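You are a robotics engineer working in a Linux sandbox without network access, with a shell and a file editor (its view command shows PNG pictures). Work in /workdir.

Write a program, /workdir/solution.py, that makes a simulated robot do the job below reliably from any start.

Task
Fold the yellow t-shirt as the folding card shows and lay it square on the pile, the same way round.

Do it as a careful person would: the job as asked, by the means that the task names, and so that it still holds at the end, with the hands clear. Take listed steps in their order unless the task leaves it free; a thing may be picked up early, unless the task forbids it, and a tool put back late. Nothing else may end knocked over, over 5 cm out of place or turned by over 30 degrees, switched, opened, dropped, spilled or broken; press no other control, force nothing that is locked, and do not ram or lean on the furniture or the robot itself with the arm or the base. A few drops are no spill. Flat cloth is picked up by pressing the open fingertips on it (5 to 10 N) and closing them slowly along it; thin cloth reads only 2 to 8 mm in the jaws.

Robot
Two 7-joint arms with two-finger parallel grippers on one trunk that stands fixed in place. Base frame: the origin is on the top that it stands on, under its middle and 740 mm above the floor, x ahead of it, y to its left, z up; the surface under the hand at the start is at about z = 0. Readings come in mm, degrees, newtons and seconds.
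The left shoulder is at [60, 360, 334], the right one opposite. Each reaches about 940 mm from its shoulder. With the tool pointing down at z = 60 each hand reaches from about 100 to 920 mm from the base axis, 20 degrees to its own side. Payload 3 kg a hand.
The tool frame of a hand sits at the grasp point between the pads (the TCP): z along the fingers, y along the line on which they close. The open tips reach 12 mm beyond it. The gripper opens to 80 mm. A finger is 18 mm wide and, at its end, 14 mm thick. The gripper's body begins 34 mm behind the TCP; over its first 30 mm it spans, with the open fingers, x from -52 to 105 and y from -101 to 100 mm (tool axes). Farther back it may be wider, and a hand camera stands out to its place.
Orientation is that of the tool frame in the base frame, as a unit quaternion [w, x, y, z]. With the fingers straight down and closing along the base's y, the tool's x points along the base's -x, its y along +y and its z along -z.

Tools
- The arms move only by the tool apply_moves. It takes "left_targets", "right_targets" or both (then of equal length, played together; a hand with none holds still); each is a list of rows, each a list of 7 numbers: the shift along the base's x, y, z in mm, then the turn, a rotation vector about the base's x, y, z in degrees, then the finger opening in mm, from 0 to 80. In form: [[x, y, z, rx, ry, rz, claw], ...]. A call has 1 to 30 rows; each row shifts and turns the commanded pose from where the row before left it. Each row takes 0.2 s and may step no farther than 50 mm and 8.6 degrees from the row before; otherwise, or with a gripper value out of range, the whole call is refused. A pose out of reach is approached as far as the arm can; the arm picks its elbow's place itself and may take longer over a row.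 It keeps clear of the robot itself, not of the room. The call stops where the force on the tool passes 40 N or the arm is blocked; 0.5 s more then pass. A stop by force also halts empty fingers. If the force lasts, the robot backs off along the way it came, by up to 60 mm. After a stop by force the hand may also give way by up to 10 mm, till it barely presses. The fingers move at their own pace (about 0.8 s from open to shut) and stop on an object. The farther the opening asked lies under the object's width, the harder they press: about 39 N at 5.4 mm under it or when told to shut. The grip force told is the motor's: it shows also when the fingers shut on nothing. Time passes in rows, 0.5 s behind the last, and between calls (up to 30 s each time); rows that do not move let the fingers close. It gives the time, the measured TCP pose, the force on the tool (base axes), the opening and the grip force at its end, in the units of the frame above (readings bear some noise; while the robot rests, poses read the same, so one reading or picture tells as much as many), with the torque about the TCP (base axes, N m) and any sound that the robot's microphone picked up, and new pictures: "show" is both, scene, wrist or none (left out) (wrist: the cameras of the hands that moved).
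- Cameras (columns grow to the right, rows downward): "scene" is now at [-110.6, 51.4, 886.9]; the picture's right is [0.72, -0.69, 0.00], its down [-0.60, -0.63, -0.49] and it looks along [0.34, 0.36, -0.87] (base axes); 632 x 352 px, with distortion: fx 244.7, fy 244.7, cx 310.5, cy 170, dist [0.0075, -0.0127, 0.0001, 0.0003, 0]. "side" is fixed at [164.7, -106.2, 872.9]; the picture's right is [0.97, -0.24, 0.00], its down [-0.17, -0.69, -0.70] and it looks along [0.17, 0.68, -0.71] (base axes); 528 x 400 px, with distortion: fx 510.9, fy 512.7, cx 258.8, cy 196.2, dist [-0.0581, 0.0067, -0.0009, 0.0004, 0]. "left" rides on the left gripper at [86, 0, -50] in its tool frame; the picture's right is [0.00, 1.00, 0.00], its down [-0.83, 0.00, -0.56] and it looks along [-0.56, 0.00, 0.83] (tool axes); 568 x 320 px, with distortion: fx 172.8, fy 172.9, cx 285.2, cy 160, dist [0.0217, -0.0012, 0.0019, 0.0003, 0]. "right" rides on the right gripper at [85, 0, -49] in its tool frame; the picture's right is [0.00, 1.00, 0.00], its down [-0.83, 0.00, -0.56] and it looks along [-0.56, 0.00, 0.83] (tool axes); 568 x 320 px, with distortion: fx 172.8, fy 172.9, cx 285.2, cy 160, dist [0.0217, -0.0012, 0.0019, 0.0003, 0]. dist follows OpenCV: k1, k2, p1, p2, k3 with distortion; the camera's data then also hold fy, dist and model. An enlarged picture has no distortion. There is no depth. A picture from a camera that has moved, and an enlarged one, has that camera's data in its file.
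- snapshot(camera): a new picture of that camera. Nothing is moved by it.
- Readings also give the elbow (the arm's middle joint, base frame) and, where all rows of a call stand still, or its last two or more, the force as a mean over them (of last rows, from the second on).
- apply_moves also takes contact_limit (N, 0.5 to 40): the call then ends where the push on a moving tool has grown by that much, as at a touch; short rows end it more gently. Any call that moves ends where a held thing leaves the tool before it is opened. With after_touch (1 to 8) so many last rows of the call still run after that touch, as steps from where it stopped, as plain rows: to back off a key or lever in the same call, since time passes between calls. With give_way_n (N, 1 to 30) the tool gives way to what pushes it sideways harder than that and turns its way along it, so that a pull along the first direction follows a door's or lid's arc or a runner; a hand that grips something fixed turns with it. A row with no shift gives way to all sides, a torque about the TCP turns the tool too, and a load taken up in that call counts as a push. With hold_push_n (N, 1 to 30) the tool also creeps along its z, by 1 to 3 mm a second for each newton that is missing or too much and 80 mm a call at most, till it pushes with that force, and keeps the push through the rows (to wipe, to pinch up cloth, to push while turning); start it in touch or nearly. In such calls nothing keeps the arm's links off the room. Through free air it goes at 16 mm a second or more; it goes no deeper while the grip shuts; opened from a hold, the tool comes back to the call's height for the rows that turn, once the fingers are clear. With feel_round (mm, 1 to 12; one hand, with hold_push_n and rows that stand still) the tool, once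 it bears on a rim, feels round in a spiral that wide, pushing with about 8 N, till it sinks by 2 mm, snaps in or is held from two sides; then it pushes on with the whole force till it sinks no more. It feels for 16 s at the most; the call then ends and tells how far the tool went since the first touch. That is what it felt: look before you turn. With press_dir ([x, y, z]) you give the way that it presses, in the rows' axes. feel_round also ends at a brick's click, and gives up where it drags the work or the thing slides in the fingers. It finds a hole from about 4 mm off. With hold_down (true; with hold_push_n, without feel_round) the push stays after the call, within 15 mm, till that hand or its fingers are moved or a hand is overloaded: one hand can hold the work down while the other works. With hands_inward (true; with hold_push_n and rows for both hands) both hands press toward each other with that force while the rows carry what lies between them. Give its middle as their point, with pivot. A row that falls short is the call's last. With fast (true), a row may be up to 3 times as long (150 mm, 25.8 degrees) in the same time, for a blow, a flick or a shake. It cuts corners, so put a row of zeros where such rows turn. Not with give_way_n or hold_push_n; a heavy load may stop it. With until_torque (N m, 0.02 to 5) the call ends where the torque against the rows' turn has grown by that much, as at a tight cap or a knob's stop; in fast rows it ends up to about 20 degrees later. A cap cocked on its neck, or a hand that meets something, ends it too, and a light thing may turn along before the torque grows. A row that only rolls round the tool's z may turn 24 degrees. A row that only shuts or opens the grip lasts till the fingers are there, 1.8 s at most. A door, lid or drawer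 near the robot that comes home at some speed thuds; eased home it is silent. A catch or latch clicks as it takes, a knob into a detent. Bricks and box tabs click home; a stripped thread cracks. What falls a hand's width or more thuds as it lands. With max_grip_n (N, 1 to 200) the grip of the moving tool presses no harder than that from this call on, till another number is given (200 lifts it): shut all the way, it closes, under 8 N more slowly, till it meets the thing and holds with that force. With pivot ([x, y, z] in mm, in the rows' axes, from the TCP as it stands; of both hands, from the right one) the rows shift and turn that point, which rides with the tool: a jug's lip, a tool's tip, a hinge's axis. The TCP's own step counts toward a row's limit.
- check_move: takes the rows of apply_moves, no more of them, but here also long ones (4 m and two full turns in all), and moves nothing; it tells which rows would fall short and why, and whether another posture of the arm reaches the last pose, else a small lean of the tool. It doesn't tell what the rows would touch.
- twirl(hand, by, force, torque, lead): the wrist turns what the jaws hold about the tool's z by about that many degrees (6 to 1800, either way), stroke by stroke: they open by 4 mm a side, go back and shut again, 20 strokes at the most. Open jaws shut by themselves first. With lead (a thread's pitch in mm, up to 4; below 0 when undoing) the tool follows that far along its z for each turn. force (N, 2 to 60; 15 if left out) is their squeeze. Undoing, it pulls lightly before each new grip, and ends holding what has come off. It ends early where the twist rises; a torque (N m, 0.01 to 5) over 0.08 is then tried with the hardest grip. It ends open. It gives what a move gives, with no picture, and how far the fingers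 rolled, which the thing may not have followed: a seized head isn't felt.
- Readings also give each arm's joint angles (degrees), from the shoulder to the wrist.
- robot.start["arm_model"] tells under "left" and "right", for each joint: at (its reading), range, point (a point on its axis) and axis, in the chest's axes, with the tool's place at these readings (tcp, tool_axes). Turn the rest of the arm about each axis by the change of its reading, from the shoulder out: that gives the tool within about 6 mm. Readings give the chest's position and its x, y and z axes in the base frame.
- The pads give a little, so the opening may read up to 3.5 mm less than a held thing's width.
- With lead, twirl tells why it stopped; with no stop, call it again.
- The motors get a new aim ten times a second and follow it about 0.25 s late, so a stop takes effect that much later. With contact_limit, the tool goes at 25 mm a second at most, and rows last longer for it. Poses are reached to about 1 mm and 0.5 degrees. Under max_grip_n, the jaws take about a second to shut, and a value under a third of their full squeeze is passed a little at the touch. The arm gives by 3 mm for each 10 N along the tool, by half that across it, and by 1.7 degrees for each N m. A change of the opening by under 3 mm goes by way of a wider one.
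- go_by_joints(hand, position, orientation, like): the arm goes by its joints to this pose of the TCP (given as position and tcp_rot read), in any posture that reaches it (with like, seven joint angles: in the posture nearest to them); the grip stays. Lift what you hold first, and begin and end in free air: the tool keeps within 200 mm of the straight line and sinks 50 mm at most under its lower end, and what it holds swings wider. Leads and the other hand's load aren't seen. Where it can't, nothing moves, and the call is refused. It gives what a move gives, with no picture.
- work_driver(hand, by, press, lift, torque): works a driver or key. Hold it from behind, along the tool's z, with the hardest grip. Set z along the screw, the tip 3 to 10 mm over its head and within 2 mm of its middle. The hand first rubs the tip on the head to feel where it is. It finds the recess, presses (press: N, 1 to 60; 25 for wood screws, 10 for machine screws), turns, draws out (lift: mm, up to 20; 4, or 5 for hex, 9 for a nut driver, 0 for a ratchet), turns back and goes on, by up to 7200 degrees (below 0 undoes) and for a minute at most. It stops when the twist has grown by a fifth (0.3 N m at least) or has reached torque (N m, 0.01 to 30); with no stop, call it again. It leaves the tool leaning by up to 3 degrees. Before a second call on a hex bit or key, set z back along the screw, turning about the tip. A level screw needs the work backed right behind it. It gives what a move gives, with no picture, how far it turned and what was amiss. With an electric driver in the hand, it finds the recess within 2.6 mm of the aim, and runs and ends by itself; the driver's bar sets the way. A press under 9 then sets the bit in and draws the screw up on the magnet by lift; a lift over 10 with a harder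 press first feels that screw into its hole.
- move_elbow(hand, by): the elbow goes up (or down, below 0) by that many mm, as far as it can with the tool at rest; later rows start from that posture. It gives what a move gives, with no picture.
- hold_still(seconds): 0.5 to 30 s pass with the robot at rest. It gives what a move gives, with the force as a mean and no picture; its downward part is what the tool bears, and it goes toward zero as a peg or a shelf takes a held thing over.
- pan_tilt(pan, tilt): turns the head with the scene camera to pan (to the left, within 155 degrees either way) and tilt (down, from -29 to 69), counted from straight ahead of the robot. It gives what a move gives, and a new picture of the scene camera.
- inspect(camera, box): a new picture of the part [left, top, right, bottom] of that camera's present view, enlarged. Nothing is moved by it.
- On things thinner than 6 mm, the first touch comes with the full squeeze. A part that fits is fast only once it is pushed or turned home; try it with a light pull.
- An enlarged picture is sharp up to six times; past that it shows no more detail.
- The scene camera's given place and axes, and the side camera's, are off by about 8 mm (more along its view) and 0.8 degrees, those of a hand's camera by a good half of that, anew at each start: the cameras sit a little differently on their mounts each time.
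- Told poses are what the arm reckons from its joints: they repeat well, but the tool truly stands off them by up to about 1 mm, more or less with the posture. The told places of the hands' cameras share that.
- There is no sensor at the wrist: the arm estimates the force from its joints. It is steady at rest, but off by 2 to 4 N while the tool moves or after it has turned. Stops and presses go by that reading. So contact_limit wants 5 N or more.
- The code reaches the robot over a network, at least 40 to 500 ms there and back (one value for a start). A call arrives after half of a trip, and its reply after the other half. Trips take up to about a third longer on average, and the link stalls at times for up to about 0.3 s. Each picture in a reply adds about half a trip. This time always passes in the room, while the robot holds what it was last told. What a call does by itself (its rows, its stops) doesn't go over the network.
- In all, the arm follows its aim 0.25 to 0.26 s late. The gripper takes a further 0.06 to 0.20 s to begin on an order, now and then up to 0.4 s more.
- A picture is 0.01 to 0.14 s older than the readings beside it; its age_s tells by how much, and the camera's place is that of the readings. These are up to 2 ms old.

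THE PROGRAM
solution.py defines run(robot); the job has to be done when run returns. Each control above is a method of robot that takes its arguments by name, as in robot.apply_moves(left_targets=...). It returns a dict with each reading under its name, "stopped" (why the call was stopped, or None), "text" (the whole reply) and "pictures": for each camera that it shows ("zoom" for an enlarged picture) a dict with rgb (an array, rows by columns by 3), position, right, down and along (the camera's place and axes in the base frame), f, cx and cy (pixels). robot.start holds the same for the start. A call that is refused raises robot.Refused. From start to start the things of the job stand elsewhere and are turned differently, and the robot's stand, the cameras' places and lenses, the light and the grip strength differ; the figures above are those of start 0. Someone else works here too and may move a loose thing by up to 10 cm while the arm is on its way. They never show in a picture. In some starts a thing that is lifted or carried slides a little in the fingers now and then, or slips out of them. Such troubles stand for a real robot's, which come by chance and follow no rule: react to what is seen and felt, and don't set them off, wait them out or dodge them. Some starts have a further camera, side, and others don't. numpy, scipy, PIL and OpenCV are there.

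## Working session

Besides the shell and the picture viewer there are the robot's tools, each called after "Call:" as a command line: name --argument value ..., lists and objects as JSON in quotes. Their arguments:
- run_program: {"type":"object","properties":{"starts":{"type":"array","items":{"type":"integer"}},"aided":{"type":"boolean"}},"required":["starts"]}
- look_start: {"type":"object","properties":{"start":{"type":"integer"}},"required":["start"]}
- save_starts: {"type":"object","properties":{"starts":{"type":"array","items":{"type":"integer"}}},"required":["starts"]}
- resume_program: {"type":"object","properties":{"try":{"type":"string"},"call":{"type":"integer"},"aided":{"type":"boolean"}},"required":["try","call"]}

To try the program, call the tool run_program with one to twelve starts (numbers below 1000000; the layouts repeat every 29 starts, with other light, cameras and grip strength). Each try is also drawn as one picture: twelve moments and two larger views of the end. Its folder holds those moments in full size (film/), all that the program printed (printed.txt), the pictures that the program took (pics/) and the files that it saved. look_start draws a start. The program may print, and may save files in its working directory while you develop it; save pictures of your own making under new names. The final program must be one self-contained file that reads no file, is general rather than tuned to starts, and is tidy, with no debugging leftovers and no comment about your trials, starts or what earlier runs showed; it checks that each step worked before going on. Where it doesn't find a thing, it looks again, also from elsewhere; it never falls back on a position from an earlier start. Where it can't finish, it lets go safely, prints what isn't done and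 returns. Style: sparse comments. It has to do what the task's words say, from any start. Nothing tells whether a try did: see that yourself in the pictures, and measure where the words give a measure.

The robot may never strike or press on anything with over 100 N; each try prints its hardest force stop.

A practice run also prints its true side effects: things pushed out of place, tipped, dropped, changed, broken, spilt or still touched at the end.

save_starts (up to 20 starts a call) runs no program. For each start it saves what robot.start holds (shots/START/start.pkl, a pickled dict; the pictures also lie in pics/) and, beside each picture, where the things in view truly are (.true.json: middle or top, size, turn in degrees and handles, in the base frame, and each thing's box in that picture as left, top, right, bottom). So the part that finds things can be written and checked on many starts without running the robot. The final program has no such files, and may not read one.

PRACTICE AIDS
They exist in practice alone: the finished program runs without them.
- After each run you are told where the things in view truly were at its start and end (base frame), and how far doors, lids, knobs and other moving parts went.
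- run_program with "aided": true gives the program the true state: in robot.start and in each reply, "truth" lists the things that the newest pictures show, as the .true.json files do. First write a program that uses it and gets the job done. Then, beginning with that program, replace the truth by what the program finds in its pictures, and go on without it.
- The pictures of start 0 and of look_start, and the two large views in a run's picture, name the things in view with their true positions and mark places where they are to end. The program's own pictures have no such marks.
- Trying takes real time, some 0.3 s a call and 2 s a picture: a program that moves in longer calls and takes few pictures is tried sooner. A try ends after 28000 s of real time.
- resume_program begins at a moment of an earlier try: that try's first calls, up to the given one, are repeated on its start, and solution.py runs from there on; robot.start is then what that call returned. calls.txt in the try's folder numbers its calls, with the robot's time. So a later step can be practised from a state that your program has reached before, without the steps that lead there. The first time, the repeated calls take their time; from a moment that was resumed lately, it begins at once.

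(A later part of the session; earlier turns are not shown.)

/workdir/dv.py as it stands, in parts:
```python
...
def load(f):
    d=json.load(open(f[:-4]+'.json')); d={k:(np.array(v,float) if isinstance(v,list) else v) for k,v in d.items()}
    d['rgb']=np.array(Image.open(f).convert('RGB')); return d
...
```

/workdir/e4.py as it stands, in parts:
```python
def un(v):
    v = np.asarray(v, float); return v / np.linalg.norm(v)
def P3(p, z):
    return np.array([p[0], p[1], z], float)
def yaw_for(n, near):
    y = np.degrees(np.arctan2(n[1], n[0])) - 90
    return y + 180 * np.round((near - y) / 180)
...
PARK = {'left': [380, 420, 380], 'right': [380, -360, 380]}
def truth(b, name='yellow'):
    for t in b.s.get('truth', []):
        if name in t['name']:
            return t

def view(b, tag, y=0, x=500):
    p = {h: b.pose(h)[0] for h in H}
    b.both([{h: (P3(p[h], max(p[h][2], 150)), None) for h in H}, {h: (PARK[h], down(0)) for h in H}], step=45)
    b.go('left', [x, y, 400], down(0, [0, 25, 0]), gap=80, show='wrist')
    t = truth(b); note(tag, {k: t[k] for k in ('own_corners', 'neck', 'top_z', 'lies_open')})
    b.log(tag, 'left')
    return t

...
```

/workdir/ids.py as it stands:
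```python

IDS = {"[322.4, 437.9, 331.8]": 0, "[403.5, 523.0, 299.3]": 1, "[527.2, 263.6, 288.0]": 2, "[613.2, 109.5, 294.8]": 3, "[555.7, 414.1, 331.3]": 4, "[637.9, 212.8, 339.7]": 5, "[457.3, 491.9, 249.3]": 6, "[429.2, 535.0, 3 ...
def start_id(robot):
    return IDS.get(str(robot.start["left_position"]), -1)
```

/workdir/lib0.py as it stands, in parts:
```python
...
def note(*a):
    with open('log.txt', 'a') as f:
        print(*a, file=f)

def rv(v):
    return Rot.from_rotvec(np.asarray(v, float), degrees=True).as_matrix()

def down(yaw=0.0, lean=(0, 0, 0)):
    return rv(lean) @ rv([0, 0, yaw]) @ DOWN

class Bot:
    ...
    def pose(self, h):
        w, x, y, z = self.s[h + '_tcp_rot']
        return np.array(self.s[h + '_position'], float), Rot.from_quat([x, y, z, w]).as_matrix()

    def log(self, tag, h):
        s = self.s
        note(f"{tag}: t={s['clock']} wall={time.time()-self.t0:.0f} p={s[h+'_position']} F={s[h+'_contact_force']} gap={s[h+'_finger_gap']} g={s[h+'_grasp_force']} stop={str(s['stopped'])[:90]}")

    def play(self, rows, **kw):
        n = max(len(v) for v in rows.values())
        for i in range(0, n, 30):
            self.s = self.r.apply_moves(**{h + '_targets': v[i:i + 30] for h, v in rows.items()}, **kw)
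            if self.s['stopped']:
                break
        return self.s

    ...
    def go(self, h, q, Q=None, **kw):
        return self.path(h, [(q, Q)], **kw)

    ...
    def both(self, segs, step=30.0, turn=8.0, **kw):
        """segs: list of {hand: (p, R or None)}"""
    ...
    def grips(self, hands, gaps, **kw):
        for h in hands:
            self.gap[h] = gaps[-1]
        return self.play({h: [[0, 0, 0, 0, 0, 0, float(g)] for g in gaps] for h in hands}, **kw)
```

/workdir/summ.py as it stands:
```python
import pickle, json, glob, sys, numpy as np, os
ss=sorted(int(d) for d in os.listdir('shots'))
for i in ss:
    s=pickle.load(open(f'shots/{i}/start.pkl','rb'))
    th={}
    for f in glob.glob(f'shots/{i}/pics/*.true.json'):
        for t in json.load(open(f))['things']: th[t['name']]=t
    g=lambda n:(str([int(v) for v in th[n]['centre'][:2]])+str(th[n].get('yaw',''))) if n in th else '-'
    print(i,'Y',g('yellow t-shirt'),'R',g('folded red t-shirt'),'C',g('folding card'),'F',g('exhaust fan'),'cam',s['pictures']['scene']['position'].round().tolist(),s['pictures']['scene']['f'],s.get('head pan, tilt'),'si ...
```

View /workdir/pics/s.png

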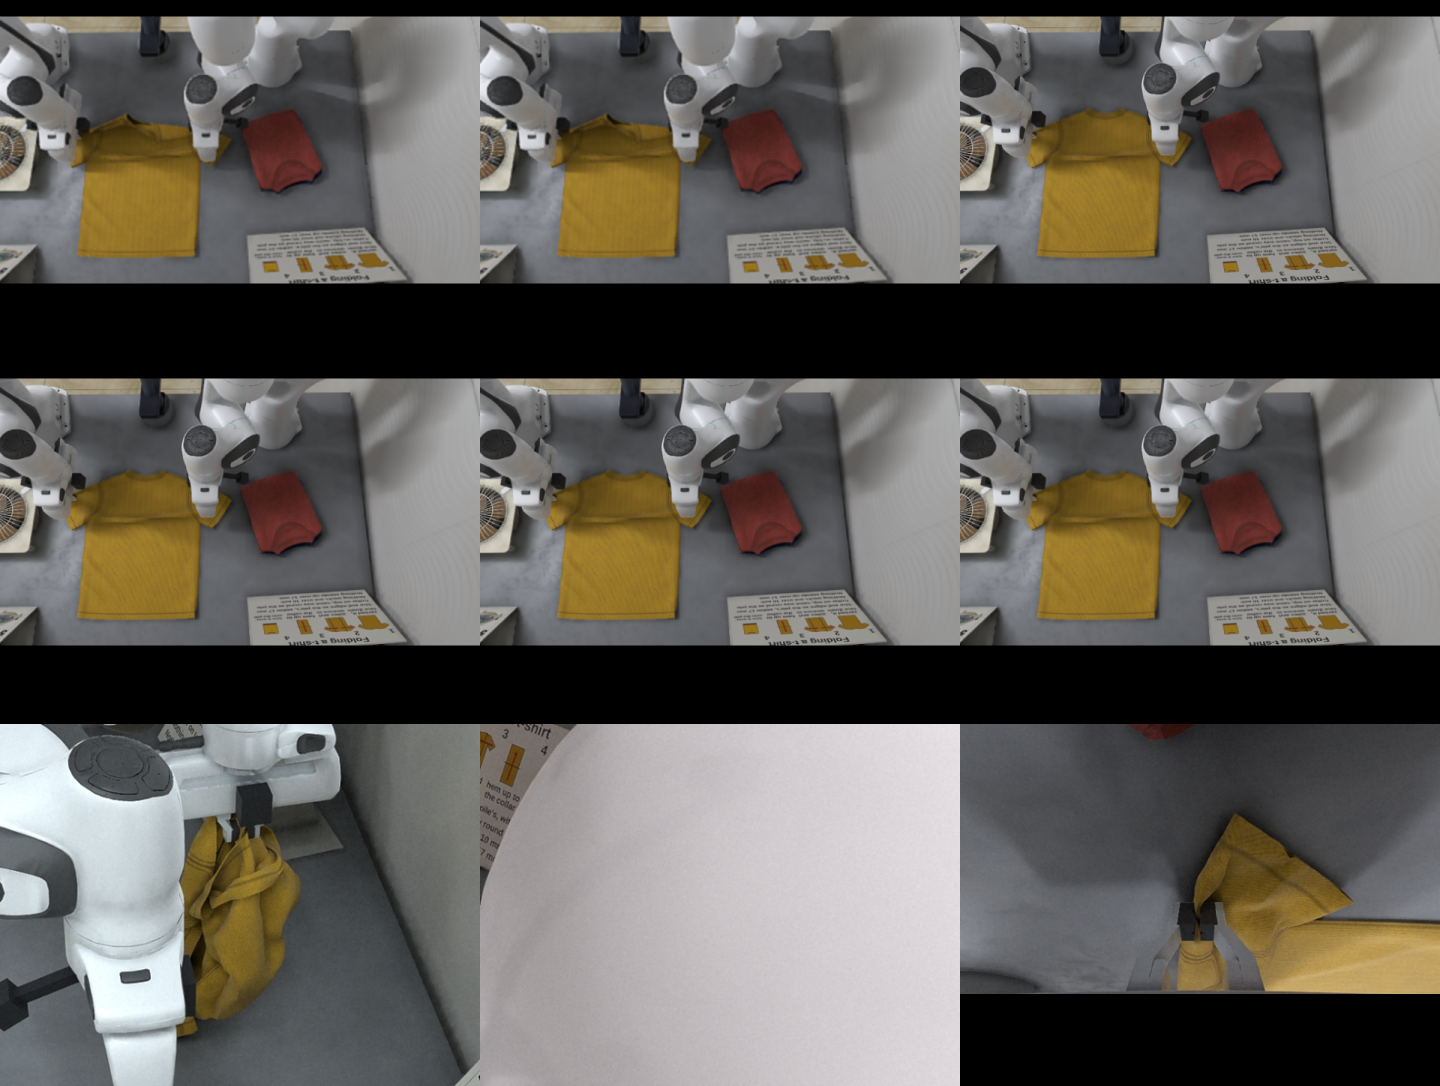

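Call:
save_starts --starts '[41,70,99,128,157,186,215,244,273,302,331]'

```text
shots/41: start.pkl, pics/000_scene.true.json, pics/000_right.true.json, pics/000_left.true.json, pics/000_side.true.json
shots/70: start.pkl, pics/000_scene.true.json, pics/000_right.true.json, pics/000_left.true.json, pics/000_side.true.json
shots/99: start.pkl, pics/000_scene.true.json, pics/000_right.true.json, pics/000_left.true.json, pics/000_side.true.json
shots/128: start.pkl, pics/000_scene.true.json, pics/000_right.true.json, pics/000_left.true.json, pics/000_side.true.json
shots/157: start.pkl, pics/000_scene.true.json, pics/000_right.true.json, pics/000_left.true.json, pics/000_side.true.json
shots/186: start.pkl, pics/000_scene.true.json, pics/000_right.true.json, pics/000_left.true.json, pics/000_side.true.json
shots/215: start.pkl, pics/000_scene.true.json, pics/000_right.true.json, pics/000_left.true.json, pics/000_side.true.json
shots/244: start.pkl, pics/000_scene.true.json, pics/000_right.true.json, pics/000_left.true.json, pics/000_side.true.json
shots/273: start.pkl, pics/000_scene.true.json, pics/000_right.true.json, pics/000_left.true.json, pics/000_side.true.json
shots/302: start.pkl, pics/000_scene.true.json, pics/000_right.true.json, pics/000_left.true.json, pics/000_side.true.json
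shots/331: start.pkl, pics/000_scene.true.json, pics/000_right.true.json, pics/000_left.true.json, pics/000_side.true.json
```

```bash
cd /workdir; python3 summ.py | tail -12 | cut -c1-150; cat > mkids.py <<'E'
import pickle,json,os
ids={}
for i in sorted(int(d) for d in os.listdir('/workdir/shots')):
    s=pickle.load(open(f'/workdir/shots/{i}/start.pkl','rb'))
    ids[str([s['left_position'], s['pictures']['left']['position'].tolist(), s['pictures']['right']['position'].tolist()])]=i
print(len(ids))
open('/workdir/ids.py','w').write('\nIDS = '+json.dumps(ids)+'\ndef start_id(robot):\n    s = robot.start\n    return IDS.get(str([s["left_position"], s["pictures"]["left"]["position"].tolist(), s["pictures"]["right"]["position"].tolist()]), -1)\n')
E
python3 mkids.py
cat > e5.py <<'E'

def run(robot):
    b = Bot(robot)
    r = robot.check_move(left_targets=[[-200, 100, 0, 0, 0, 0, 80], [-150, 0, -300, 0, 0, 0, 80], [-50, 0, 0, 0, 0, 0, 80]])
    print({k: v for k, v in r.items() if k != 'pictures'})
    r = robot.check_move(left_targets=[[0, -300, 0, 0, 0, 0, 80]], right_targets=[[0, 100, 0, 0, 0, 0, 80]])
    print(r['text'])
    r = robot.check_move(right_targets=[[-100, 0, 0, 0, 0, 0, 80]])
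    print(r['text'])
    b.go('left', [400, 450, 330]); b.go('right', [400, -300, 330])
    print(b.s['text']); print([k for k in b.s])
    robot.inspect(camera='left', box=[160, 190, 410, 320])
    robot.inspect(camera='side', box=[0, 0, 528, 400])
E
cat lib0.py e5.py > solution.py
```

```text
28 Y [436, 201] R [263, 551]-118.0 C [676, 598]-85.0 F [350, -210]-90.0 cam [-91.0, 14.0, 886.0] 264.0 [11.6, 61.2] True 172.8
41 Y [436, 0] R [342, 416]-102.0 C [642, 457]-88.0 F [350, -410]-90.0 cam [-92.0, 14.0, 885.0] 255.9 [11.7, 61.7] True 172.8
70 Y [436, 1] R [341, 416]-102.0 C [642, 457]-88.0 F [350, -410]-90.0 cam [-90.0, -6.0, 886.0] 273.6 [-4.6, 61.0] True 172.8
99 Y [436, 0] R [342, 416]-102.0 C [642, 457]-88.0 F [350, -410]-90.0 cam [-93.0, 15.0, 884.0] 252.8 [12.4, 62.6] True 172.8
128 Y [436, 0] R [342, 416]-102.0 C [642, 457]-88.0 F [350, -410]-90.0 cam [239.0, 324.0, 1080.0] 483.4 None True 172.8
157 Y [436, 0] R [342, 416]-102.0 C [642, 457]-88.0 F [350, -410]-90.0 cam [471.0, 247.0, 1083.0] 339.6 None True 172.8
186 Y [436, 0] R [342, 416]-102.0 C [642, 457]-88.0 F [350, -410]-90.0 cam [8.0, 402.0, 1329.0] 483.4 None True 172.8
215 Y [436, 1] R [341, 416]-102.0 C [642, 457]-88.0 F [350, -410]-90.0 cam [313.0, 342.0, 1059.0] 483.4 None True 172.8
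244 Y [436, 0] R [342, 416]-102.0 C [642, 457]-88.0 F [350, -410]-90.0 cam [226.0, 250.0, 1052.0] 483.4 None True 172.8
273 Y [436, 0] R [342, 416]-102.0 C [642, 457]-88.0 F [350, -410]-90.0 cam [-91.0, -6.0, 885.0] 261.5 [-5.1, 61.7] True 172.8
302 Y [436, 0] R [342, 416]-102.0 C [642, 457]-88.0 F [350, -410]-90.0 cam [78.0, -38.0, 1024.0] 483.4 None True 172.8
331 Y [436, 0] R [342, 416]-102.0 C [642, 457]-88.0 F [350, -410]-90.0 cam [-96.0, 17.0, 883.0] 239.7 [15.1, 63.9] True 172.8
40
```

Call:
run_program --starts '[12]'

```text
start 12: the program ran to its end; ended at 5 s after 7 calls; force stops 0; side effects: none; picture: runs/011_start12/film.png
truly, at the start (base frame, mm): yellow t-shirt middle [436.0, 0.0, 2.0], its own corners (two of the hem, then the upper outer ends) [[193.0, 150.0, 2.0], [217.0, -182.0, 2.0], [568.0, -243.0, 3.0], [533.0, 260.0, 3.0]], the middle of its top edge [639.0, 15.0, 2.0], 100% lying open; folding card middle [642.0, 457.0, 107.0], turned -88.0 degrees; leaflet middle [689.0, -500.0, 133.0], turned -90.0 degrees; small wire guard middle [350.0, -410.0, 77.0], turned -90.0 degrees; folded red t-shirt middle [342.0, 416.0, 31.0], turned -102.0 degrees; black thumb nut middle [436.0, -496.0, 70.0], turned -90.0 degrees; spinner nut middle [350.0, -410.0, 61.0], turned -90.0 degrees; folded blue t-shirt middle [351.0, 415.0, 10.0], turned -105.0 degrees; cracked propeller middle [350.0, -410.0, 40.0], turned -70.0 degrees; exhaust fan middle [350.0, -410.0, 37.0], turned -90.0 degrees; black thumb nut middle [264.0, -324.0, 70.0], turned -90.0 degrees
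truly, at the end (base frame, mm): yellow t-shirt middle [436.0, 0.0, 2.0], its own corners (two of the hem, then the upper outer ends) [[193.0, 150.0, 2.0], [217.0, -182.0, 2.0], [568.0, -243.0, 3.0], [533.0, 260.0, 3.0]], the middle of its top edge [639.0, 15.0, 2.0], 100% lying open; small wire guard middle [350.0, -410.0, 77.0], turned -90.0 degrees; black thumb nut middle [264.0, -324.0, 70.0], turned -90.0 degrees; spinner nut middle [350.0, -410.0, 61.0], turned -90.0 degrees; folded red t-shirt middle [342.0, 416.0, 31.0], turned -102.0 degrees; cracked propeller middle [350.0, -410.0, 40.0], turned -70.0 degrees; exhaust fan middle [350.0, -410.0, 37.0], turned -90.0 degrees; folded blue t-shirt middle [351.0, 415.0, 10.0], turned -105.0 degrees; black thumb nut middle [436.0, -496.0, 70.0], turned -90.0 degrees; folding card middle [642.0, 457.0, 107.0], turned -88.0 degrees; leaflet middle [689.0, -500.0, 133.0], turned -90.0 degrees
{'stopped': None, 'text': "left hand would fall short: row 2, 3 (row 2: the arm would meet the robot's body; short by 193.0 mm and 0.0 degrees; no clear posture reaches the last pose from here)", 'left hand would fall short': "row 2, 3 (row 2: the arm would meet the robot's body; short by 193.0 mm and 0.0 degrees; no clear posture reaches the last pose from here)"}
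left hand would fall short: row 1 (row 1: the arm would meet the other arm; short by 35.0 mm and 0.0 degrees; another posture of the arm reaches the last pose)
right hand would fall short: row 1 (row 1: the arm would meet the other arm; short by 8.0 mm and 0.0 degrees; another posture of the arm reaches the last pose)
every row is in reach
clock: 4.6
left_position: [400.9, 448.9, 330.0]
left_tcp_rot: [0.0, 0.0, 1.0, 0.0]
left_contact_force: [0.4, 0.4, -0.5]
left_wrist_torque: [0.02, -0.01, -0.09]
left_finger_gap: 80.0
left_grasp_force: 0.0
left_joint angles: [-5.2, -35.5, -8.8, 152.4, -5.7, 63.0, -9.8]
left_elbow: [-57.9, 361.9, 639.1]
right_position: [399.9, -300.4, 329.9]
right_tcp_rot: [0.001, 0.0, 1.0, 0.0]
right_contact_force: [-0.6, 1.0, 0.2]
right_wrist_torque: [0.0, -0.07, 0.03]
right_finger_gap: 80.0
right_grasp_force: 0.2
right_joint angles: [7.5, -36.8, 2.3, 153.6, 1.5, 63.0, 8.6]
right_elbow: [-63.1, -372.9, 636.9]
right joints allow a turn about the tool's z of: [160.0, -270.0]
chest position: [-0.2, 0.0, 333.9]
chest axes: [[1.0, -0.0002, 0.0], [0.0002, 1.0, 0.0], [0.0, 0.0, 1.0]]
['stopped', 'text', 'clock', 'left_position', 'left_tcp_rot', 'left_contact_force', 'left_wrist_torque', 'left_finger_gap', 'left_grasp_force', 'left_joint angles', 'left_elbow', 'right_position', 'right_tcp_rot', 'right_contact_force', 'right_wrist_torque', 'right_finger_gap', 'right_grasp_force', 'right_joint angles', 'right_elbow', "right joints allow a turn about the tool's z of", 'chest position', 'chest axes', 'pictures']
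```

```bash
cd /workdir; python3 - <<'E'
s=open('e4.py').read()
open('lib1.py','w').write(s[:s.index('def view')]+'''
def park(b, lift=130):
    p = {h: b.pose(h)[0] for h in H}
    b.both([{h: (P3(p[h], max(p[h][2], lift)), None) for h in H}, {h: (P3(p[h] * .5 + np.array(PARK[h]) * .5, 330), None) for h in H}, {h: (PARK[h], down(0)) for h in H}], step=45)
    if b.s['stopped']: b.log('PARK', 'left')

def view(b, tag, y=0, x=500):
    park(b)
    b.go('left', [x, y, 400], down(0, [0, 25, 0]), gap=80, show='wrist')
    t = truth(b); note(tag, b.s['clock'], {k: t[k] for k in ('own_corners', 'neck', 'top_z', 'lies_open')})
    b.r.inspect(camera='left', box=[150, 15, 420, 240])
    b.go('left', PARK['left'], down(0))
    return t

def jaw(b, hs):
    for h in hs:
        b.r.inspect(camera=h, box=[205, 165, 365, 275])

def pinch(b, G, gap=30, out=4, style=0):
    C = {h: np.array(e[:2]) + np.array(n) * (out - gap / 2) for h, (e, n, y) in G.items()}
    for h in G: b.gap[h] = gap
    b.both([{h: (P3(C[h], 260), down(G[h][2])) for h in G}, {h: (P3(C[h], 60), None) for h in G}, {h: (P3(C[h], 19), None) for h in G}], step=45)
    if b.s['stopped']: [b.log('near', h) for h in G]
    b.grips(list(G), [gap] * 3, hold_push_n=7)
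    t0 = b.s['clock']
    k = 1 if style in (1, 3) else 3
    rows = {h: [[*(-np.array(G[h][1]) * gap / 2 / k), 0, 0, 0, 0, gap * (1 - (i + 1) / k)] for i in range(k)] + [[0] * 7] * 2 for h in G}
    for h in G: b.gap[h] = 0
    kw = dict(hold_push_n=7) if style < 2 else {}
    if style == 4: kw = dict(hold_push_n=7, max_grip_n=40)
    b.play(rows, **kw)
    note('shut', style, round(b.s['clock'] - t0, 1), [(b.s[h + '_finger_gap'], b.s[h + '_grasp_force'], b.s[h + '_position'][2]) for h in G], b.s['stopped'])
    if min(b.s[h + '_grasp_force'] for h in G) < 25:
        b.grips(list(G), [0, 0], max_grip_n=60)
        note('  again', round(b.s['clock'] - t0, 1), [(b.s[h + '_finger_gap'], b.s[h + '_grasp_force']) for h in G])
    return {h: b.pose(h)[0][:2] for h in G}

def mirror(p, o, n):
    return p - 2 * ((p - o) @ n) * n

def flip(b, c, lane=0):
    O = np.array([205., -16]); a = np.radians(4.1)
    U = np.array([np.cos(a), np.sin(a)]); V = np.array([-np.sin(a), np.cos(a)])
    v = c['gv']; ut = np.interp(v, [66, 140, 252], [440, 411, 346])
    G = {}
    for h in H:
        n = U * np.cos(np.radians(30)) + S[h] * V * np.sin(np.radians(30))
        G[h] = (O + ut * U + S[h] * v * V, n, yaw_for(n, -60 * S[h]))
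    A = pinch(b, G, out=30 - c['deep'], style=c['style'])
    half = np.linalg.norm(A['left'] - A['right']) / 2
    R2 = {h: down(-90 * S[h]) for h in H}
    s = c['slack']; d = ut - 376
    P = lambda x, z, sl, RR=None: {h: ([x, lane + S[h] * (half - sl / 2), z], RR[h] if RR else None) for h in H}
    b.both([{h: (P3(A[h] - S[h] * V * s / 2, 45), None) for h in H}, P(560, 100, s), P(580, 250, s, R2), P(650, 410 + d, s), P(680, 410 + d, s)], step=30)
    b.both([P(675, 375 + d, s), P(560, 280, s), P(420, 150, s), P(340, 70, s), P(305 - d, 45, s * c['keep']), P(290 - d, 28, s * c['keep'])], step=25)
    if b.s['stopped']: [b.log('laid', h) for h in H]
    b.grips(H, [36, 36])
    return view(b, 'flipped')
''')
E
cat > e6.py <<'E'

def fold(b, A, B, c, zend=24, k=0.95, rel=36):
    segs = []
    for s in (0.12, 0.3, 0.45, 0.55, 0.7, 0.88, 1.0):
        segs.append({h: (P3(A[h] + (B[h] - A[h]) * s, zend + k * np.linalg.norm(B[h] - A[h]) * min(s, 1 - s)), None) for h in A})
    D = {h: un(B[h] - A[h]) for h in A}
    if c['rel'] == 2:
        for i, f in ((4, .5), (5, 1), (6, 1)):
            for h in A:
                segs[i][h] = (segs[i][h][0] + [0, 0, 3], rv(np.array([-D[h][1], D[h][0], 0]) * 18 * f) @ b.pose(h)[1])
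    b.both(segs, step=25)
    if b.s['stopped']: [b.log('folded', h) for h in A]
    jaw(b, A)
    b.grips(list(A), [rel, rel])
    jaw(b, A)
    if c['rel'] == 1:
        b.both([{h: (P3(B[h] + D[h] * 45, zend), None) for h in A}], step=15)
    elif c['rel'] == 2:
        b.both([{h: (P3(B[h] + D[h] * 15, zend + 25), None) for h in A}], step=15)

ST = [12, 41, 70, 99, 128, 157, 186, 215, 244, 273, 302, 331]
def run(robot):
    b = Bot(robot)
    i = ST.index(start_id(robot))
    gv, slack, keep = [(200, 8, 1), (200, 16, 1), (200, 30, 1), (200, 8, 0), (200, 16, 0), (200, 30, 0), (175, 0, 1), (175, 10, 0), (175, 20, 0), (150, 0, 0), (150, 10, 0), (200, 50, 0)][i]
    c = dict(gv=gv, slack=slack, keep=keep, deep=[26, 20][i % 2], style=i % 5, rel=i % 3, sl=['tip', 'top'][i // 3 % 2])
    note(c)
    t = flip(b, c)
    side = 'left'
    oc = np.array(t['own_corners'])[:, :2]; neck = np.array(t['neck'][:2])
    O = (oc[0] + oc[1]) / 2; U = un(neck - O)
    hem, tip = (oc[0], oc[3])
    V = np.array([U[1], -U[0]]) * S[side]
    near, far = 'left', 'right'
    cuff = un(-88 * U - 48 * V); nc = un(-48 * U + 88 * V)
    if c['sl'] == 'top':
        n = un(112 * U + 65 * V); e = tip + 25 * un(65 * U - 112 * V); yw = yaw_for(n, -90)
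    else:
        n = nc; e = tip + cuff * 22; yw = yaw_for(n, 0)
    G = {near: (e, n, yw), far: (hem + 18 * U, V, yaw_for(V, 0))}
    A = pinch(b, G, out=30 - c['deep'], style=c['style'])
    jaw(b, A)
    fold(b, A, {h: mirror(A[h], O + 92 * V, V) for h in A}, c)
    view(b, 'folded')
E
cat lib0.py ids.py lib1.py e6.py > solution.py
```

```text
(no output)
```

Call:
run_program --starts '[12,41,70,99,128,157,186,215,244,273,302,331]' --aided true

```text
start 12: the program ran to its end; ended at 52 s after 27 calls; force stops 0; side effects: none; picture: runs/012_start12/film.png
truly, at the start (base frame, mm): yellow t-shirt middle [436.0, 0.0, 2.0], its own corners (two of the hem, then the upper outer ends) [[193.0, 150.0, 2.0], [217.0, -182.0, 2.0], [568.0, -243.0, 3.0], [533.0, 260.0, 3.0]], the middle of its top edge [639.0, 15.0, 2.0], 100% lying open; folding card middle [642.0, 457.0, 107.0], turned -88.0 degrees; leaflet middle [689.0, -500.0, 133.0], turned -90.0 degrees; small wire guard middle [350.0, -410.0, 77.0], turned -90.0 degrees; folded red t-shirt middle [342.0, 416.0, 31.0], turned -102.0 degrees; black thumb nut middle [436.0, -496.0, 70.0], turned -90.0 degrees; spinner nut middle [350.0, -410.0, 61.0], turned -90.0 degrees; folded blue t-shirt middle [351.0, 415.0, 10.0], turned -105.0 degrees; cracked propeller middle [350.0, -410.0, 40.0], turned -70.0 degrees; exhaust fan middle [350.0, -410.0, 37.0], turned -90.0 degrees; black thumb nut middle [264.0, -324.0, 70.0], turned -90.0 degrees
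truly, at the end (base frame, mm): yellow t-shirt middle [422.0, -34.0, 7.0], its own corners (two of the hem, then the upper outer ends) [[636.0, 58.0, 14.0], [648.0, -149.0, 8.0], [311.0, -245.0, 11.0], [300.0, -30.0, 45.0]], the middle of its top edge [361.0, -11.0, 6.0], 64% lying open; small wire guard middle [350.0, -410.0, 77.0], turned -90.0 degrees; spinner nut middle [350.0, -410.0, 61.0], turned -90.0 degrees; black thumb nut middle [264.0, -324.0, 70.0], turned -90.0 degrees; black thumb nut middle [436.0, -496.0, 70.0], turned -90.0 degrees; cracked propeller middle [350.0, -410.0, 40.0], turned -70.0 degrees; exhaust fan middle [350.0, -410.0, 37.0], turned -90.0 degrees; folded red t-shirt middle [342.0, 416.0, 31.0], turned -102.0 degrees; folded blue t-shirt middle [351.0, 415.0, 10.0], turned -105.0 degrees; folding card middle [642.0, 457.0, 107.0], turned -88.0 degrees; leaflet middle [689.0, -500.0, 133.0], turned -90.0 degrees

start 41: the program ran to its end; ended at 50 s after 27 calls; force stops 0; side effects: none; picture: runs/012_start41/film.png
truly, at the start (base frame, mm): yellow t-shirt middle [436.0, 0.0, 2.0], its own corners (two of the hem, then the upper outer ends) [[193.0, 150.0, 2.0], [217.0, -182.0, 2.0], [568.0, -243.0, 3.0], [533.0, 260.0, 3.0]], the middle of its top edge [639.0, 15.0, 2.0], 100% lying open; leaflet middle [689.0, -500.0, 133.0], turned -90.0 degrees; folding card middle [642.0, 457.0, 107.0], turned -88.0 degrees; black thumb nut middle [436.0, -496.0, 70.0], turned -90.0 degrees; small wire guard middle [350.0, -410.0, 77.0], turned -90.0 degrees; folded red t-shirt middle [342.0, 416.0, 31.0], turned -102.0 degrees; cracked propeller middle [350.0, -410.0, 40.0], turned -70.0 degrees; exhaust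 fan middle [350.0, -410.0, 37.0], turned -90.0 degrees; folded blue t-shirt middle [351.0, 415.0, 10.0], turned -105.0 degrees; black thumb nut middle [264.0, -324.0, 70.0], turned -90.0 degrees
truly, at the end (base frame, mm): yellow t-shirt middle [420.0, -10.0, 7.0], its own corners (two of the hem, then the upper outer ends) [[628.0, 101.0, 23.0], [627.0, -160.0, 2.0], [293.0, -236.0, 11.0], [287.0, 132.0, 45.0]], the middle of its top edge [357.0, 0.0, 6.0], 75% lying open; small wire guard middle [350.0, -410.0, 77.0], turned -90.0 degrees; spinner nut middle [350.0, -410.0, 61.0], turned -90.0 degrees; black thumb nut middle [264.0, -324.0, 70.0], turned -90.0 degrees; black thumb nut middle [436.0, -496.0, 70.0], turned -90.0 degrees; cracked propeller middle [350.0, -410.0, 40.0], turned -70.0 degrees; folded red t-shirt middle [342.0, 416.0, 31.0], turned -102.0 degrees; exhaust fan middle [350.0, -410.0, 37.0], turned -90.0 degrees; folded blue t-shirt middle [351.0, 415.0, 10.0], turned -105.0 degrees; folding card middle [642.0, 457.0, 107.0], turned -88.0 degrees; leaflet middle [689.0, -500.0, 133.0], turned -90.0 degrees

start 70: the program ran to its end; ended at 61 s after 27 calls; force stops 0; side effects: none; picture: runs/012_start70/film.png
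truly, at the start (base frame, mm): yellow t-shirt middle [436.0, 1.0, 2.0], its own corners (two of the hem, then the upper outer ends) [[193.0, 150.0, 2.0], [217.0, -182.0, 2.0], [568.0, -243.0, 3.0], [533.0, 260.0, 3.0]], the middle of its top edge [639.0, 15.0, 2.0], 100% lying open; folding card middle [642.0, 457.0, 107.0], turned -88.0 degrees; small wire guard middle [350.0, -410.0, 77.0], turned -90.0 degrees; leaflet middle [689.0, -500.0, 133.0], turned -90.0 degrees; black thumb nut middle [436.0, -496.0, 70.0], turned -90.0 degrees; cracked propeller middle [350.0, -410.0, 40.0], turned -70.0 degrees; exhaust fan middle [350.0, -410.0, 37.0], turned -90.0 degrees; black thumb nut middle [264.0, -324.0, 70.0], turned -90.0 degrees; folded red t-shirt middle [341.0, 416.0, 31.0], turned -102.0 degrees; folded blue t-shirt middle [351.0, 415.0, 10.0], turned -105.0 degrees
truly, at the end (base frame, mm): yellow t-shirt middle [427.0, -32.0, 8.0], its own corners (two of the hem, then the upper outer ends) [[644.0, 38.0, 12.0], [633.0, -150.0, 2.0], [298.0, -235.0, 10.0], [290.0, 0.0, 36.0]], the middle of its top edge [372.0, -6.0, 6.0], 62% lying open; small wire guard middle [350.0, -410.0, 77.0], turned -90.0 degrees; spinner nut middle [350.0, -410.0, 61.0], turned -90.0 degrees; black thumb nut middle [264.0, -324.0, 70.0], turned -90.0 degrees; black thumb nut middle [436.0, -496.0, 70.0], turned -90.0 degrees; cracked propeller middle [350.0, -410.0, 40.0], turned -70.0 degrees; folded red t-shirt middle [341.0, 416.0, 31.0], turned -102.0 degrees; exhaust fan middle [350.0, -410.0, 37.0], turned -90.0 degrees; folded blue t-shirt middle [351.0, 415.0, 10.0], turned -105.0 degrees; folding card middle [642.0, 457.0, 107.0], turned -88.0 degrees; leaflet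 middle [689.0, -500.0, 133.0], turned -90.0 degrees

start 99: the program ran to its end; ended at 55 s after 26 calls; force stops 0; side effects: none; picture: runs/012_start99/film.png
truly, at the start (base frame, mm): yellow t-shirt middle [436.0, 0.0, 2.0], its own corners (two of the hem, then the upper outer ends) [[193.0, 150.0, 2.0], [217.0, -182.0, 2.0], [568.0, -243.0, 3.0], [533.0, 260.0, 3.0]], the middle of its top edge [639.0, 15.0, 2.0], 100% lying open; folding card middle [642.0, 457.0, 107.0], turned -88.0 degrees; leaflet middle [689.0, -500.0, 133.0], turned -90.0 degrees; small wire guard middle [350.0, -410.0, 77.0], turned -90.0 degrees; black thumb nut middle [436.0, -496.0, 70.0], turned -90.0 degrees; cracked propeller middle [350.0, -410.0, 40.0], turned -70.0 degrees; exhaust fan middle [350.0, -410.0, 37.0], turned -90.0 degrees; black thumb nut middle [264.0, -324.0, 70.0], turned -90.0 degrees; folded red t-shirt middle [342.0, 416.0, 31.0], turned -102.0 degrees; folded blue t-shirt middle [351.0, 415.0, 10.0], turned -105.0 degrees
truly, at the end (base frame, mm): yellow t-shirt middle [422.0, -40.0, 8.0], its own corners (two of the hem, then the upper outer ends) [[641.0, 57.0, 20.0], [638.0, -151.0, 2.0], [303.0, -249.0, 12.0], [338.0, 8.0, 27.0]], the middle of its top edge [333.0, -15.0, 5.0], 65% lying open; small wire guard middle [350.0, -410.0, 77.0], turned -90.0 degrees; spinner nut middle [350.0, -410.0, 61.0], turned -90.0 degrees; black thumb nut middle [264.0, -324.0, 70.0], turned -90.0 degrees; black thumb nut middle [436.0, -496.0, 70.0], turned -90.0 degrees; cracked propeller middle [350.0, -410.0, 40.0], turned -70.0 degrees; folded red t-shirt middle [342.0, 416.0, 31.0], turned -102.0 degrees; exhaust fan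 middle [350.0, -410.0, 37.0], turned -90.0 degrees; folded blue t-shirt middle [351.0, 415.0, 10.0], turned -105.0 degrees; folding card middle [642.0, 457.0, 107.0], turned -88.0 degrees; leaflet middle [689.0, -500.0, 133.0], turned -90.0 degrees

start 128: the program ran to its end; ended at 63 s after 28 calls; force stops 0; side effects: none; picture: runs/012_start128/film.png
truly, at the start (base frame, mm): yellow t-shirt middle [436.0, 0.0, 2.0], its own corners (two of the hem, then the upper outer ends) [[193.0, 150.0, 2.0], [217.0, -182.0, 2.0], [568.0, -243.0, 3.0], [533.0, 260.0, 3.0]], the middle of its top edge [639.0, 15.0, 2.0], 100% lying open; leaflet middle [689.0, -500.0, 133.0], turned -90.0 degrees; folding card middle [642.0, 457.0, 107.0], turned -88.0 degrees; black thumb nut middle [436.0, -496.0, 70.0], turned -90.0 degrees; small wire guard middle [350.0, -410.0, 77.0], turned -90.0 degrees; spinner nut middle [350.0, -410.0, 61.0], turned -90.0 degrees; cracked propeller middle [350.0, -410.0, 40.0], turned -70.0 degrees; exhaust fan middle [350.0, -410.0, 37.0], turned -90.0 degrees; folded red t-shirt middle [342.0, 416.0, 31.0], turned -102.0 degrees; folded blue t-shirt middle [351.0, 415.0, 10.0], turned -105.0 degrees; black thumb nut middle [264.0, -324.0, 70.0], turned -90.0 degrees
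truly, at the end (base frame, mm): yellow t-shirt middle [410.0, -58.0, 7.0], its own corners (two of the hem, then the upper outer ends) [[622.0, 39.0, 17.0], [645.0, -154.0, 2.0], [315.0, -277.0, 9.0], [307.0, -37.0, 39.0]], the middle of its top edge [336.0, -48.0, 6.0], 64% lying open; small wire guard middle [350.0, -410.0, 77.0], turned -90.0 degrees; spinner nut middle [350.0, -410.0, 61.0], turned -90.0 degrees; black thumb nut middle [264.0, -324.0, 70.0], turned -90.0 degrees; black thumb nut middle [436.0, -496.0, 70.0], turned -90.0 degrees; cracked propeller middle [350.0, -410.0, 40.0], turned -70.0 degrees; exhaust fan middle [350.0, -410.0, 37.0], turned -90.0 degrees; folded red t-shirt middle [342.0, 416.0, 31.0], turned -102.0 degrees; folded blue t-shirt middle [351.0, 415.0, 10.0], turned -105.0 degrees; folding card middle [642.0, 457.0, 107.0], turned -88.0 degrees; leaflet middle [689.0, -500.0, 133.0], turned -90.0 degrees

start 157: the program ran to its end; ended at 55 s after 28 calls; force stops 0; side effects: none; picture: runs/012_start157/film.png
truly, at the start (base frame, mm): yellow t-shirt middle [436.0, 0.0, 2.0], its own corners (two of the hem, then the upper outer ends) [[193.0, 150.0, 2.0], [217.0, -182.0, 2.0], [568.0, -243.0, 3.0], [533.0, 260.0, 3.0]], the middle of its top edge [639.0, 15.0, 2.0], 100% lying open; leaflet middle [689.0, -500.0, 133.0], turned -90.0 degrees; folding card middle [642.0, 457.0, 107.0], turned -88.0 degrees; folded red t-shirt middle [342.0, 416.0, 31.0], turned -102.0 degrees; folded blue t-shirt middle [351.0, 415.0, 10.0], turned -105.0 degrees; small wire guard middle [350.0, -410.0, 77.0], turned -90.0 degrees; cracked propeller middle [350.0, -410.0, 40.0], turned -70.0 degrees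; exhaust fan middle [350.0, -410.0, 37.0], turned -90.0 degrees; black thumb nut middle [264.0, -324.0, 70.0], turned -90.0 degrees
truly, at the end (base frame, mm): yellow t-shirt middle [422.0, -34.0, 8.0], its own corners (two of the hem, then the upper outer ends) [[638.0, 33.0, 11.0], [640.0, -160.0, 7.0], [307.0, -237.0, 13.0], [311.0, -9.0, 50.0]], the middle of its top edge [358.0, -10.0, 6.0], 63% lying open; small wire guard middle [350.0, -410.0, 77.0], turned -90.0 degrees; spinner nut middle [350.0, -410.0, 61.0], turned -90.0 degrees; black thumb nut middle [264.0, -324.0, 70.0], turned -90.0 degrees; black thumb nut middle [436.0, -496.0, 70.0], turned -90.0 degrees; cracked propeller middle [350.0, -410.0, 40.0], turned -70.0 degrees; folded red t-shirt middle [342.0, 416.0, 31.0], turned -102.0 degrees; exhaust fan middle [350.0, -410.0, 37.0], turned -90.0 degrees; folded blue t-shirt middle [351.0, 415.0, 10.0], turned -105.0 degrees; folding card middle [642.0, 457.0, 107.0], turned -88.0 degrees; leaflet middle [689.0, -500.0, 133.0], turned -90.0 degrees

start 186: the program ran to its end; ended at 51 s after 27 calls; force stops 0; side effects: pressed on wallx+ with the arm or base; picture: runs/012_start186/film.png
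truly, at the start (base frame, mm): yellow t-shirt middle [436.0, 0.0, 2.0], its own corners (two of the hem, then the upper outer ends) [[193.0, 150.0, 2.0], [217.0, -182.0, 2.0], [568.0, -243.0, 3.0], [533.0, 260.0, 3.0]], the middle of its top edge [639.0, 15.0, 2.0], 100% lying open; folding card middle [642.0, 457.0, 107.0], turned -88.0 degrees; small wire guard middle [350.0, -410.0, 77.0], turned -90.0 degrees; black thumb nut middle [264.0, -324.0, 70.0], turned -90.0 degrees; cracked propeller middle [350.0, -410.0, 40.0], turned -70.0 degrees; black thumb nut middle [436.0, -496.0, 70.0], turned -90.0 degrees; exhaust fan middle [350.0, -410.0, 37.0], turned -90.0 degrees; folded red t-shirt middle [342.0, 416.0, 31.0], turned -102.0 degrees; folded blue t-shirt middle [351.0, 415.0, 10.0], turned -105.0 degrees; leaflet middle [689.0, -500.0, 133.0], turned -90.0 degrees
truly, at the end (base frame, mm): yellow t-shirt middle [496.0, 150.0, 13.0], its own corners (two of the hem, then the upper outer ends) [[613.0, 290.0, 5.0], [486.0, 93.0, 2.0], [666.0, 171.0, 13.0], [344.0, 164.0, 31.0]], the middle of its top edge [418.0, 204.0, 18.0], 44% lying open; folded red t-shirt middle [342.0, 416.0, 31.0], turned -102.0 degrees; folded blue t-shirt middle [351.0, 415.0, 10.0], turned -105.0 degrees; folding card middle [642.0, 457.0, 107.0], turned -88.0 degrees

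start 215: the program ran to its end; ended at 53 s after 27 calls; force stops 0; side effects: none; picture: runs/012_start215/film.png
truly, at the start (base frame, mm): yellow t-shirt middle [436.0, 1.0, 2.0], its own corners (two of the hem, then the upper outer ends) [[193.0, 150.0, 2.0], [217.0, -182.0, 2.0], [568.0, -243.0, 3.0], [533.0, 260.0, 3.0]], the middle of its top edge [639.0, 15.0, 2.0], 100% lying open; folding card middle [642.0, 457.0, 107.0], turned -88.0 degrees; small wire guard middle [350.0, -410.0, 77.0], turned -90.0 degrees; black thumb nut middle [436.0, -496.0, 70.0], turned -90.0 degrees; leaflet middle [689.0, -500.0, 133.0], turned -90.0 degrees; cracked propeller middle [350.0, -410.0, 40.0], turned -70.0 degrees; exhaust fan middle [350.0, -410.0, 37.0], turned -90.0 degrees; black thumb nut middle [264.0, -324.0, 70.0], turned -90.0 degrees; folded red t-shirt middle [341.0, 416.0, 31.0], turned -102.0 degrees; folded blue t-shirt middle [351.0, 415.0, 10.0], turned -105.0 degrees
truly, at the end (base frame, mm): yellow t-shirt middle [493.0, 159.0, 14.0], its own corners (two of the hem, then the upper outer ends) [[622.0, 261.0, 2.0], [461.0, 101.0, 2.0], [672.0, 183.0, 16.0], [338.0, 187.0, 39.0]], the middle of its top edge [424.0, 228.0, 16.0], 40% lying open; small wire guard middle [350.0, -410.0, 77.0], turned -90.0 degrees; spinner nut middle [350.0, -410.0, 61.0], turned -90.0 degrees; black thumb nut middle [264.0, -324.0, 70.0], turned -90.0 degrees; black thumb nut middle [436.0, -496.0, 70.0], turned -90.0 degrees; cracked propeller middle [350.0, -410.0, 40.0], turned -70.0 degrees; folded red t-shirt middle [341.0, 416.0, 31.0], turned -102.0 degrees; exhaust fan middle [350.0, -410.0, 37.0], turned -90.0 degrees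; folded blue t-shirt middle [351.0, 415.0, 10.0], turned -105.0 degrees; folding card middle [642.0, 457.0, 107.0], turned -88.0 degrees; leaflet middle [689.0, -500.0, 133.0], turned -90.0 degrees

start 244: the program ran to its end; ended at 57 s after 27 calls; force stops 0; side effects: none; picture: runs/012_start244/film.png
truly, at the start (base frame, mm): yellow t-shirt middle [436.0, 0.0, 2.0], its own corners (two of the hem, then the upper outer ends) [[193.0, 150.0, 2.0], [217.0, -182.0, 2.0], [568.0, -243.0, 3.0], [533.0, 260.0, 3.0]], the middle of its top edge [639.0, 15.0, 2.0], 100% lying open; folding card middle [642.0, 457.0, 107.0], turned -88.0 degrees; small wire guard middle [350.0, -410.0, 77.0], turned -90.0 degrees; spinner nut middle [350.0, -410.0, 61.0], turned -90.0 degrees; black thumb nut middle [264.0, -324.0, 70.0], turned -90.0 degrees; folded red t-shirt middle [342.0, 416.0, 31.0], turned -102.0 degrees; cracked propeller middle [350.0, -410.0, 40.0], turned -70.0 degrees; exhaust fan middle [350.0, -410.0, 37.0], turned -90.0 degrees; black thumb nut middle [436.0, -496.0, 70.0], turned -90.0 degrees; folded blue t-shirt middle [351.0, 415.0, 10.0], turned -105.0 degrees; leaflet middle [689.0, -500.0, 133.0], turned -90.0 degrees
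truly, at the end (base frame, mm): yellow t-shirt middle [413.0, -23.0, 6.0], its own corners (two of the hem, then the upper outer ends) [[637.0, 55.0, 12.0], [636.0, -151.0, 5.0], [329.0, -195.0, 1.0], [296.0, -11.0, 30.0]], the middle of its top edge [230.0, -1.0, 2.0], 73% lying open; small wire guard middle [350.0, -410.0, 77.0], turned -90.0 degrees; spinner nut middle [350.0, -410.0, 61.0], turned -90.0 degrees; black thumb nut middle [264.0, -324.0, 70.0], turned -90.0 degrees; black thumb nut middle [436.0, -496.0, 70.0], turned -90.0 degrees; cracked propeller middle [350.0, -410.0, 40.0], turned -70.0 degrees; exhaust fan middle [350.0, -410.0, 37.0], turned -90.0 degrees; folded red t-shirt middle [342.0, 416.0, 31.0], turned -102.0 degrees; folded blue t-shirt middle [351.0, 415.0, 10.0], turned -105.0 degrees; folding card middle [642.0, 457.0, 107.0], turned -88.0 degrees; leaflet middle [689.0, -500.0, 133.0], turned -90.0 degrees

start 273: the program ran to its end; ended at 68 s after 28 calls; force stops 1, the hardest at 40 N; side effects: none; picture: runs/012_start273/film.png
truly, at the start (base frame, mm): yellow t-shirt middle [436.0, 0.0, 2.0], its own corners (two of the hem, then the upper outer ends) [[193.0, 150.0, 2.0], [217.0, -182.0, 2.0], [568.0, -243.0, 3.0], [533.0, 260.0, 3.0]], the middle of its top edge [639.0, 15.0, 2.0], 100% lying open; small wire guard middle [350.0, -410.0, 77.0], turned -90.0 degrees; folding card middle [642.0, 457.0, 107.0], turned -88.0 degrees; black thumb nut middle [436.0, -496.0, 70.0], turned -90.0 degrees; leaflet middle [689.0, -500.0, 133.0], turned -90.0 degrees; cracked propeller middle [350.0, -410.0, 40.0], turned -70.0 degrees; exhaust fan middle [350.0, -410.0, 37.0], turned -90.0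 degrees; black thumb nut middle [264.0, -324.0, 70.0], turned -90.0 degrees; folded red t-shirt middle [342.0, 416.0, 31.0], turned -102.0 degrees; folded blue t-shirt middle [351.0, 415.0, 10.0], turned -105.0 degrees
truly, at the end (base frame, mm): yellow t-shirt middle [442.0, 1.0, 2.0], its own corners (two of the hem, then the upper outer ends) [[201.0, 151.0, 2.0], [222.0, -180.0, 2.0], [574.0, -242.0, 1.0], [537.0, 260.0, 1.0]], the middle of its top edge [641.0, 15.0, 2.0], 100% lying open; small wire guard middle [350.0, -410.0, 77.0], turned -90.0 degrees; spinner nut middle [350.0, -410.0, 61.0], turned -90.0 degrees; black thumb nut middle [264.0, -324.0, 70.0], turned -90.0 degrees; black thumb nut middle [436.0, -496.0, 70.0], turned -90.0 degrees; cracked propeller middle [350.0, -410.0, 40.0], turned -70.0 degrees; folded red t-shirt middle [342.0, 416.0, 31.0], turned -102.0 degrees; exhaust fan middle [350.0, -410.0, 37.0], turned -90.0 degrees; folded blue t-shirt middle [351.0, 415.0, 10.0], turned -105.0 degrees; folding card middle [642.0, 457.0, 107.0], turned -88.0 degrees; leaflet middle [689.0, -500.0, 133.0], turned -90.0 degrees

start 302: the program ran to its end; ended at 65 s after 28 calls; force stops 0; side effects: none; picture: runs/012_start302/film.png
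truly, at the start (base frame, mm): yellow t-shirt middle [436.0, 0.0, 2.0], its own corners (two of the hem, then the upper outer ends) [[193.0, 150.0, 2.0], [217.0, -182.0, 2.0], [568.0, -243.0, 3.0], [533.0, 260.0, 3.0]], the middle of its top edge [639.0, 15.0, 2.0], 100% lying open; leaflet middle [689.0, -500.0, 133.0], turned -90.0 degrees; black thumb nut middle [436.0, -496.0, 70.0], turned -90.0 degrees; small wire guard middle [350.0, -410.0, 77.0], turned -90.0 degrees; folding card middle [642.0, 457.0, 107.0], turned -88.0 degrees; cracked propeller middle [350.0, -410.0, 40.0], turned -70.0 degrees; exhaust fan middle [350.0, -410.0, 37.0], turned -90.0 degrees; black thumb nut middle [264.0, -324.0, 70.0], turned -90.0 degrees; folded red t-shirt middle [342.0, 416.0, 31.0], turned -102.0 degrees; folded blue t-shirt middle [351.0, 415.0, 10.0], turned -105.0 degrees; scrap tray middle [472.0, -650.0, 13.0], turned -90.0 degrees
truly, at the end (base frame, mm): yellow t-shirt middle [412.0, -29.0, 8.0], its own corners (two of the hem, then the upper outer ends) [[631.0, 35.0, 19.0], [630.0, -147.0, 2.0], [349.0, -193.0, 8.0], [362.0, 57.0, 21.0]], the middle of its top edge [219.0, -7.0, 2.0], 68% lying open; small wire guard middle [350.0, -410.0, 77.0], turned -90.0 degrees; spinner nut middle [350.0, -410.0, 61.0], turned -90.0 degrees; black thumb nut middle [264.0, -324.0, 70.0], turned -90.0 degrees; black thumb nut middle [436.0, -496.0, 70.0], turned -90.0 degrees; cracked propeller middle [350.0, -410.0, 40.0], turned -70.0 degrees; exhaust fan middle [350.0, -410.0, 37.0], turned -90.0 degrees; folded red t-shirt middle [342.0, 416.0, 31.0], turned -102.0 degrees; folded blue t-shirt middle [351.0, 415.0, 10.0], turned -105.0 degrees; folding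 card middle [642.0, 457.0, 107.0], turned -88.0 degrees; leaflet middle [689.0, -500.0, 133.0], turned -90.0 degrees

start 331: the program ran to its end; ended at 65 s after 28 calls; force stops 0; side effects: none; picture: runs/012_start331/film.png
truly, at the start (base frame, mm): yellow t-shirt middle [436.0, 0.0, 2.0], its own corners (two of the hem, then the upper outer ends) [[193.0, 150.0, 2.0], [217.0, -182.0, 2.0], [568.0, -243.0, 3.0], [533.0, 260.0, 3.0]], the middle of its top edge [639.0, 15.0, 2.0], 100% lying open; leaflet middle [689.0, -500.0, 133.0], turned -90.0 degrees; folding card middle [642.0, 457.0, 107.0], turned -88.0 degrees; black thumb nut middle [436.0, -496.0, 70.0], turned -90.0 degrees; small wire guard middle [350.0, -410.0, 77.0], turned -90.0 degrees; cracked propeller middle [350.0, -410.0, 40.0], turned -70.0 degrees; exhaust fan middle [350.0, -410.0, 37.0], turned -90.0 degrees; folded red t-shirt middle [342.0, 416.0, 31.0], turned -102.0 degrees; folded blue t-shirt middle [351.0, 415.0, 10.0], turned -105.0 degrees; black thumb nut middle [264.0, -324.0, 70.0], turned -90.0 degrees
truly, at the end (base frame, mm): yellow t-shirt middle [421.0, -35.0, 7.0], its own corners (two of the hem, then the upper outer ends) [[636.0, 32.0, 18.0], [640.0, -160.0, 5.0], [309.0, -238.0, 14.0], [335.0, -11.0, 41.0]], the middle of its top edge [355.0, -9.0, 5.0], 63% lying open; small wire guard middle [350.0, -410.0, 77.0], turned -90.0 degrees; spinner nut middle [350.0, -410.0, 61.0], turned -90.0 degrees; black thumb nut middle [264.0, -324.0, 70.0], turned -90.0 degrees; black thumb nut middle [436.0, -496.0, 70.0], turned -90.0 degrees; cracked propeller middle [350.0, -410.0, 40.0], turned -70.0 degrees; folded red t-shirt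 middle [342.0, 416.0, 31.0], turned -102.0 degrees; exhaust fan middle [350.0, -410.0, 37.0], turned -90.0 degrees; folded blue t-shirt middle [351.0, 415.0, 10.0], turned -105.0 degrees; folding card middle [642.0, 457.0, 107.0], turned -88.0 degrees; leaflet middle [689.0, -500.0, 133.0], turned -90.0 degrees
```

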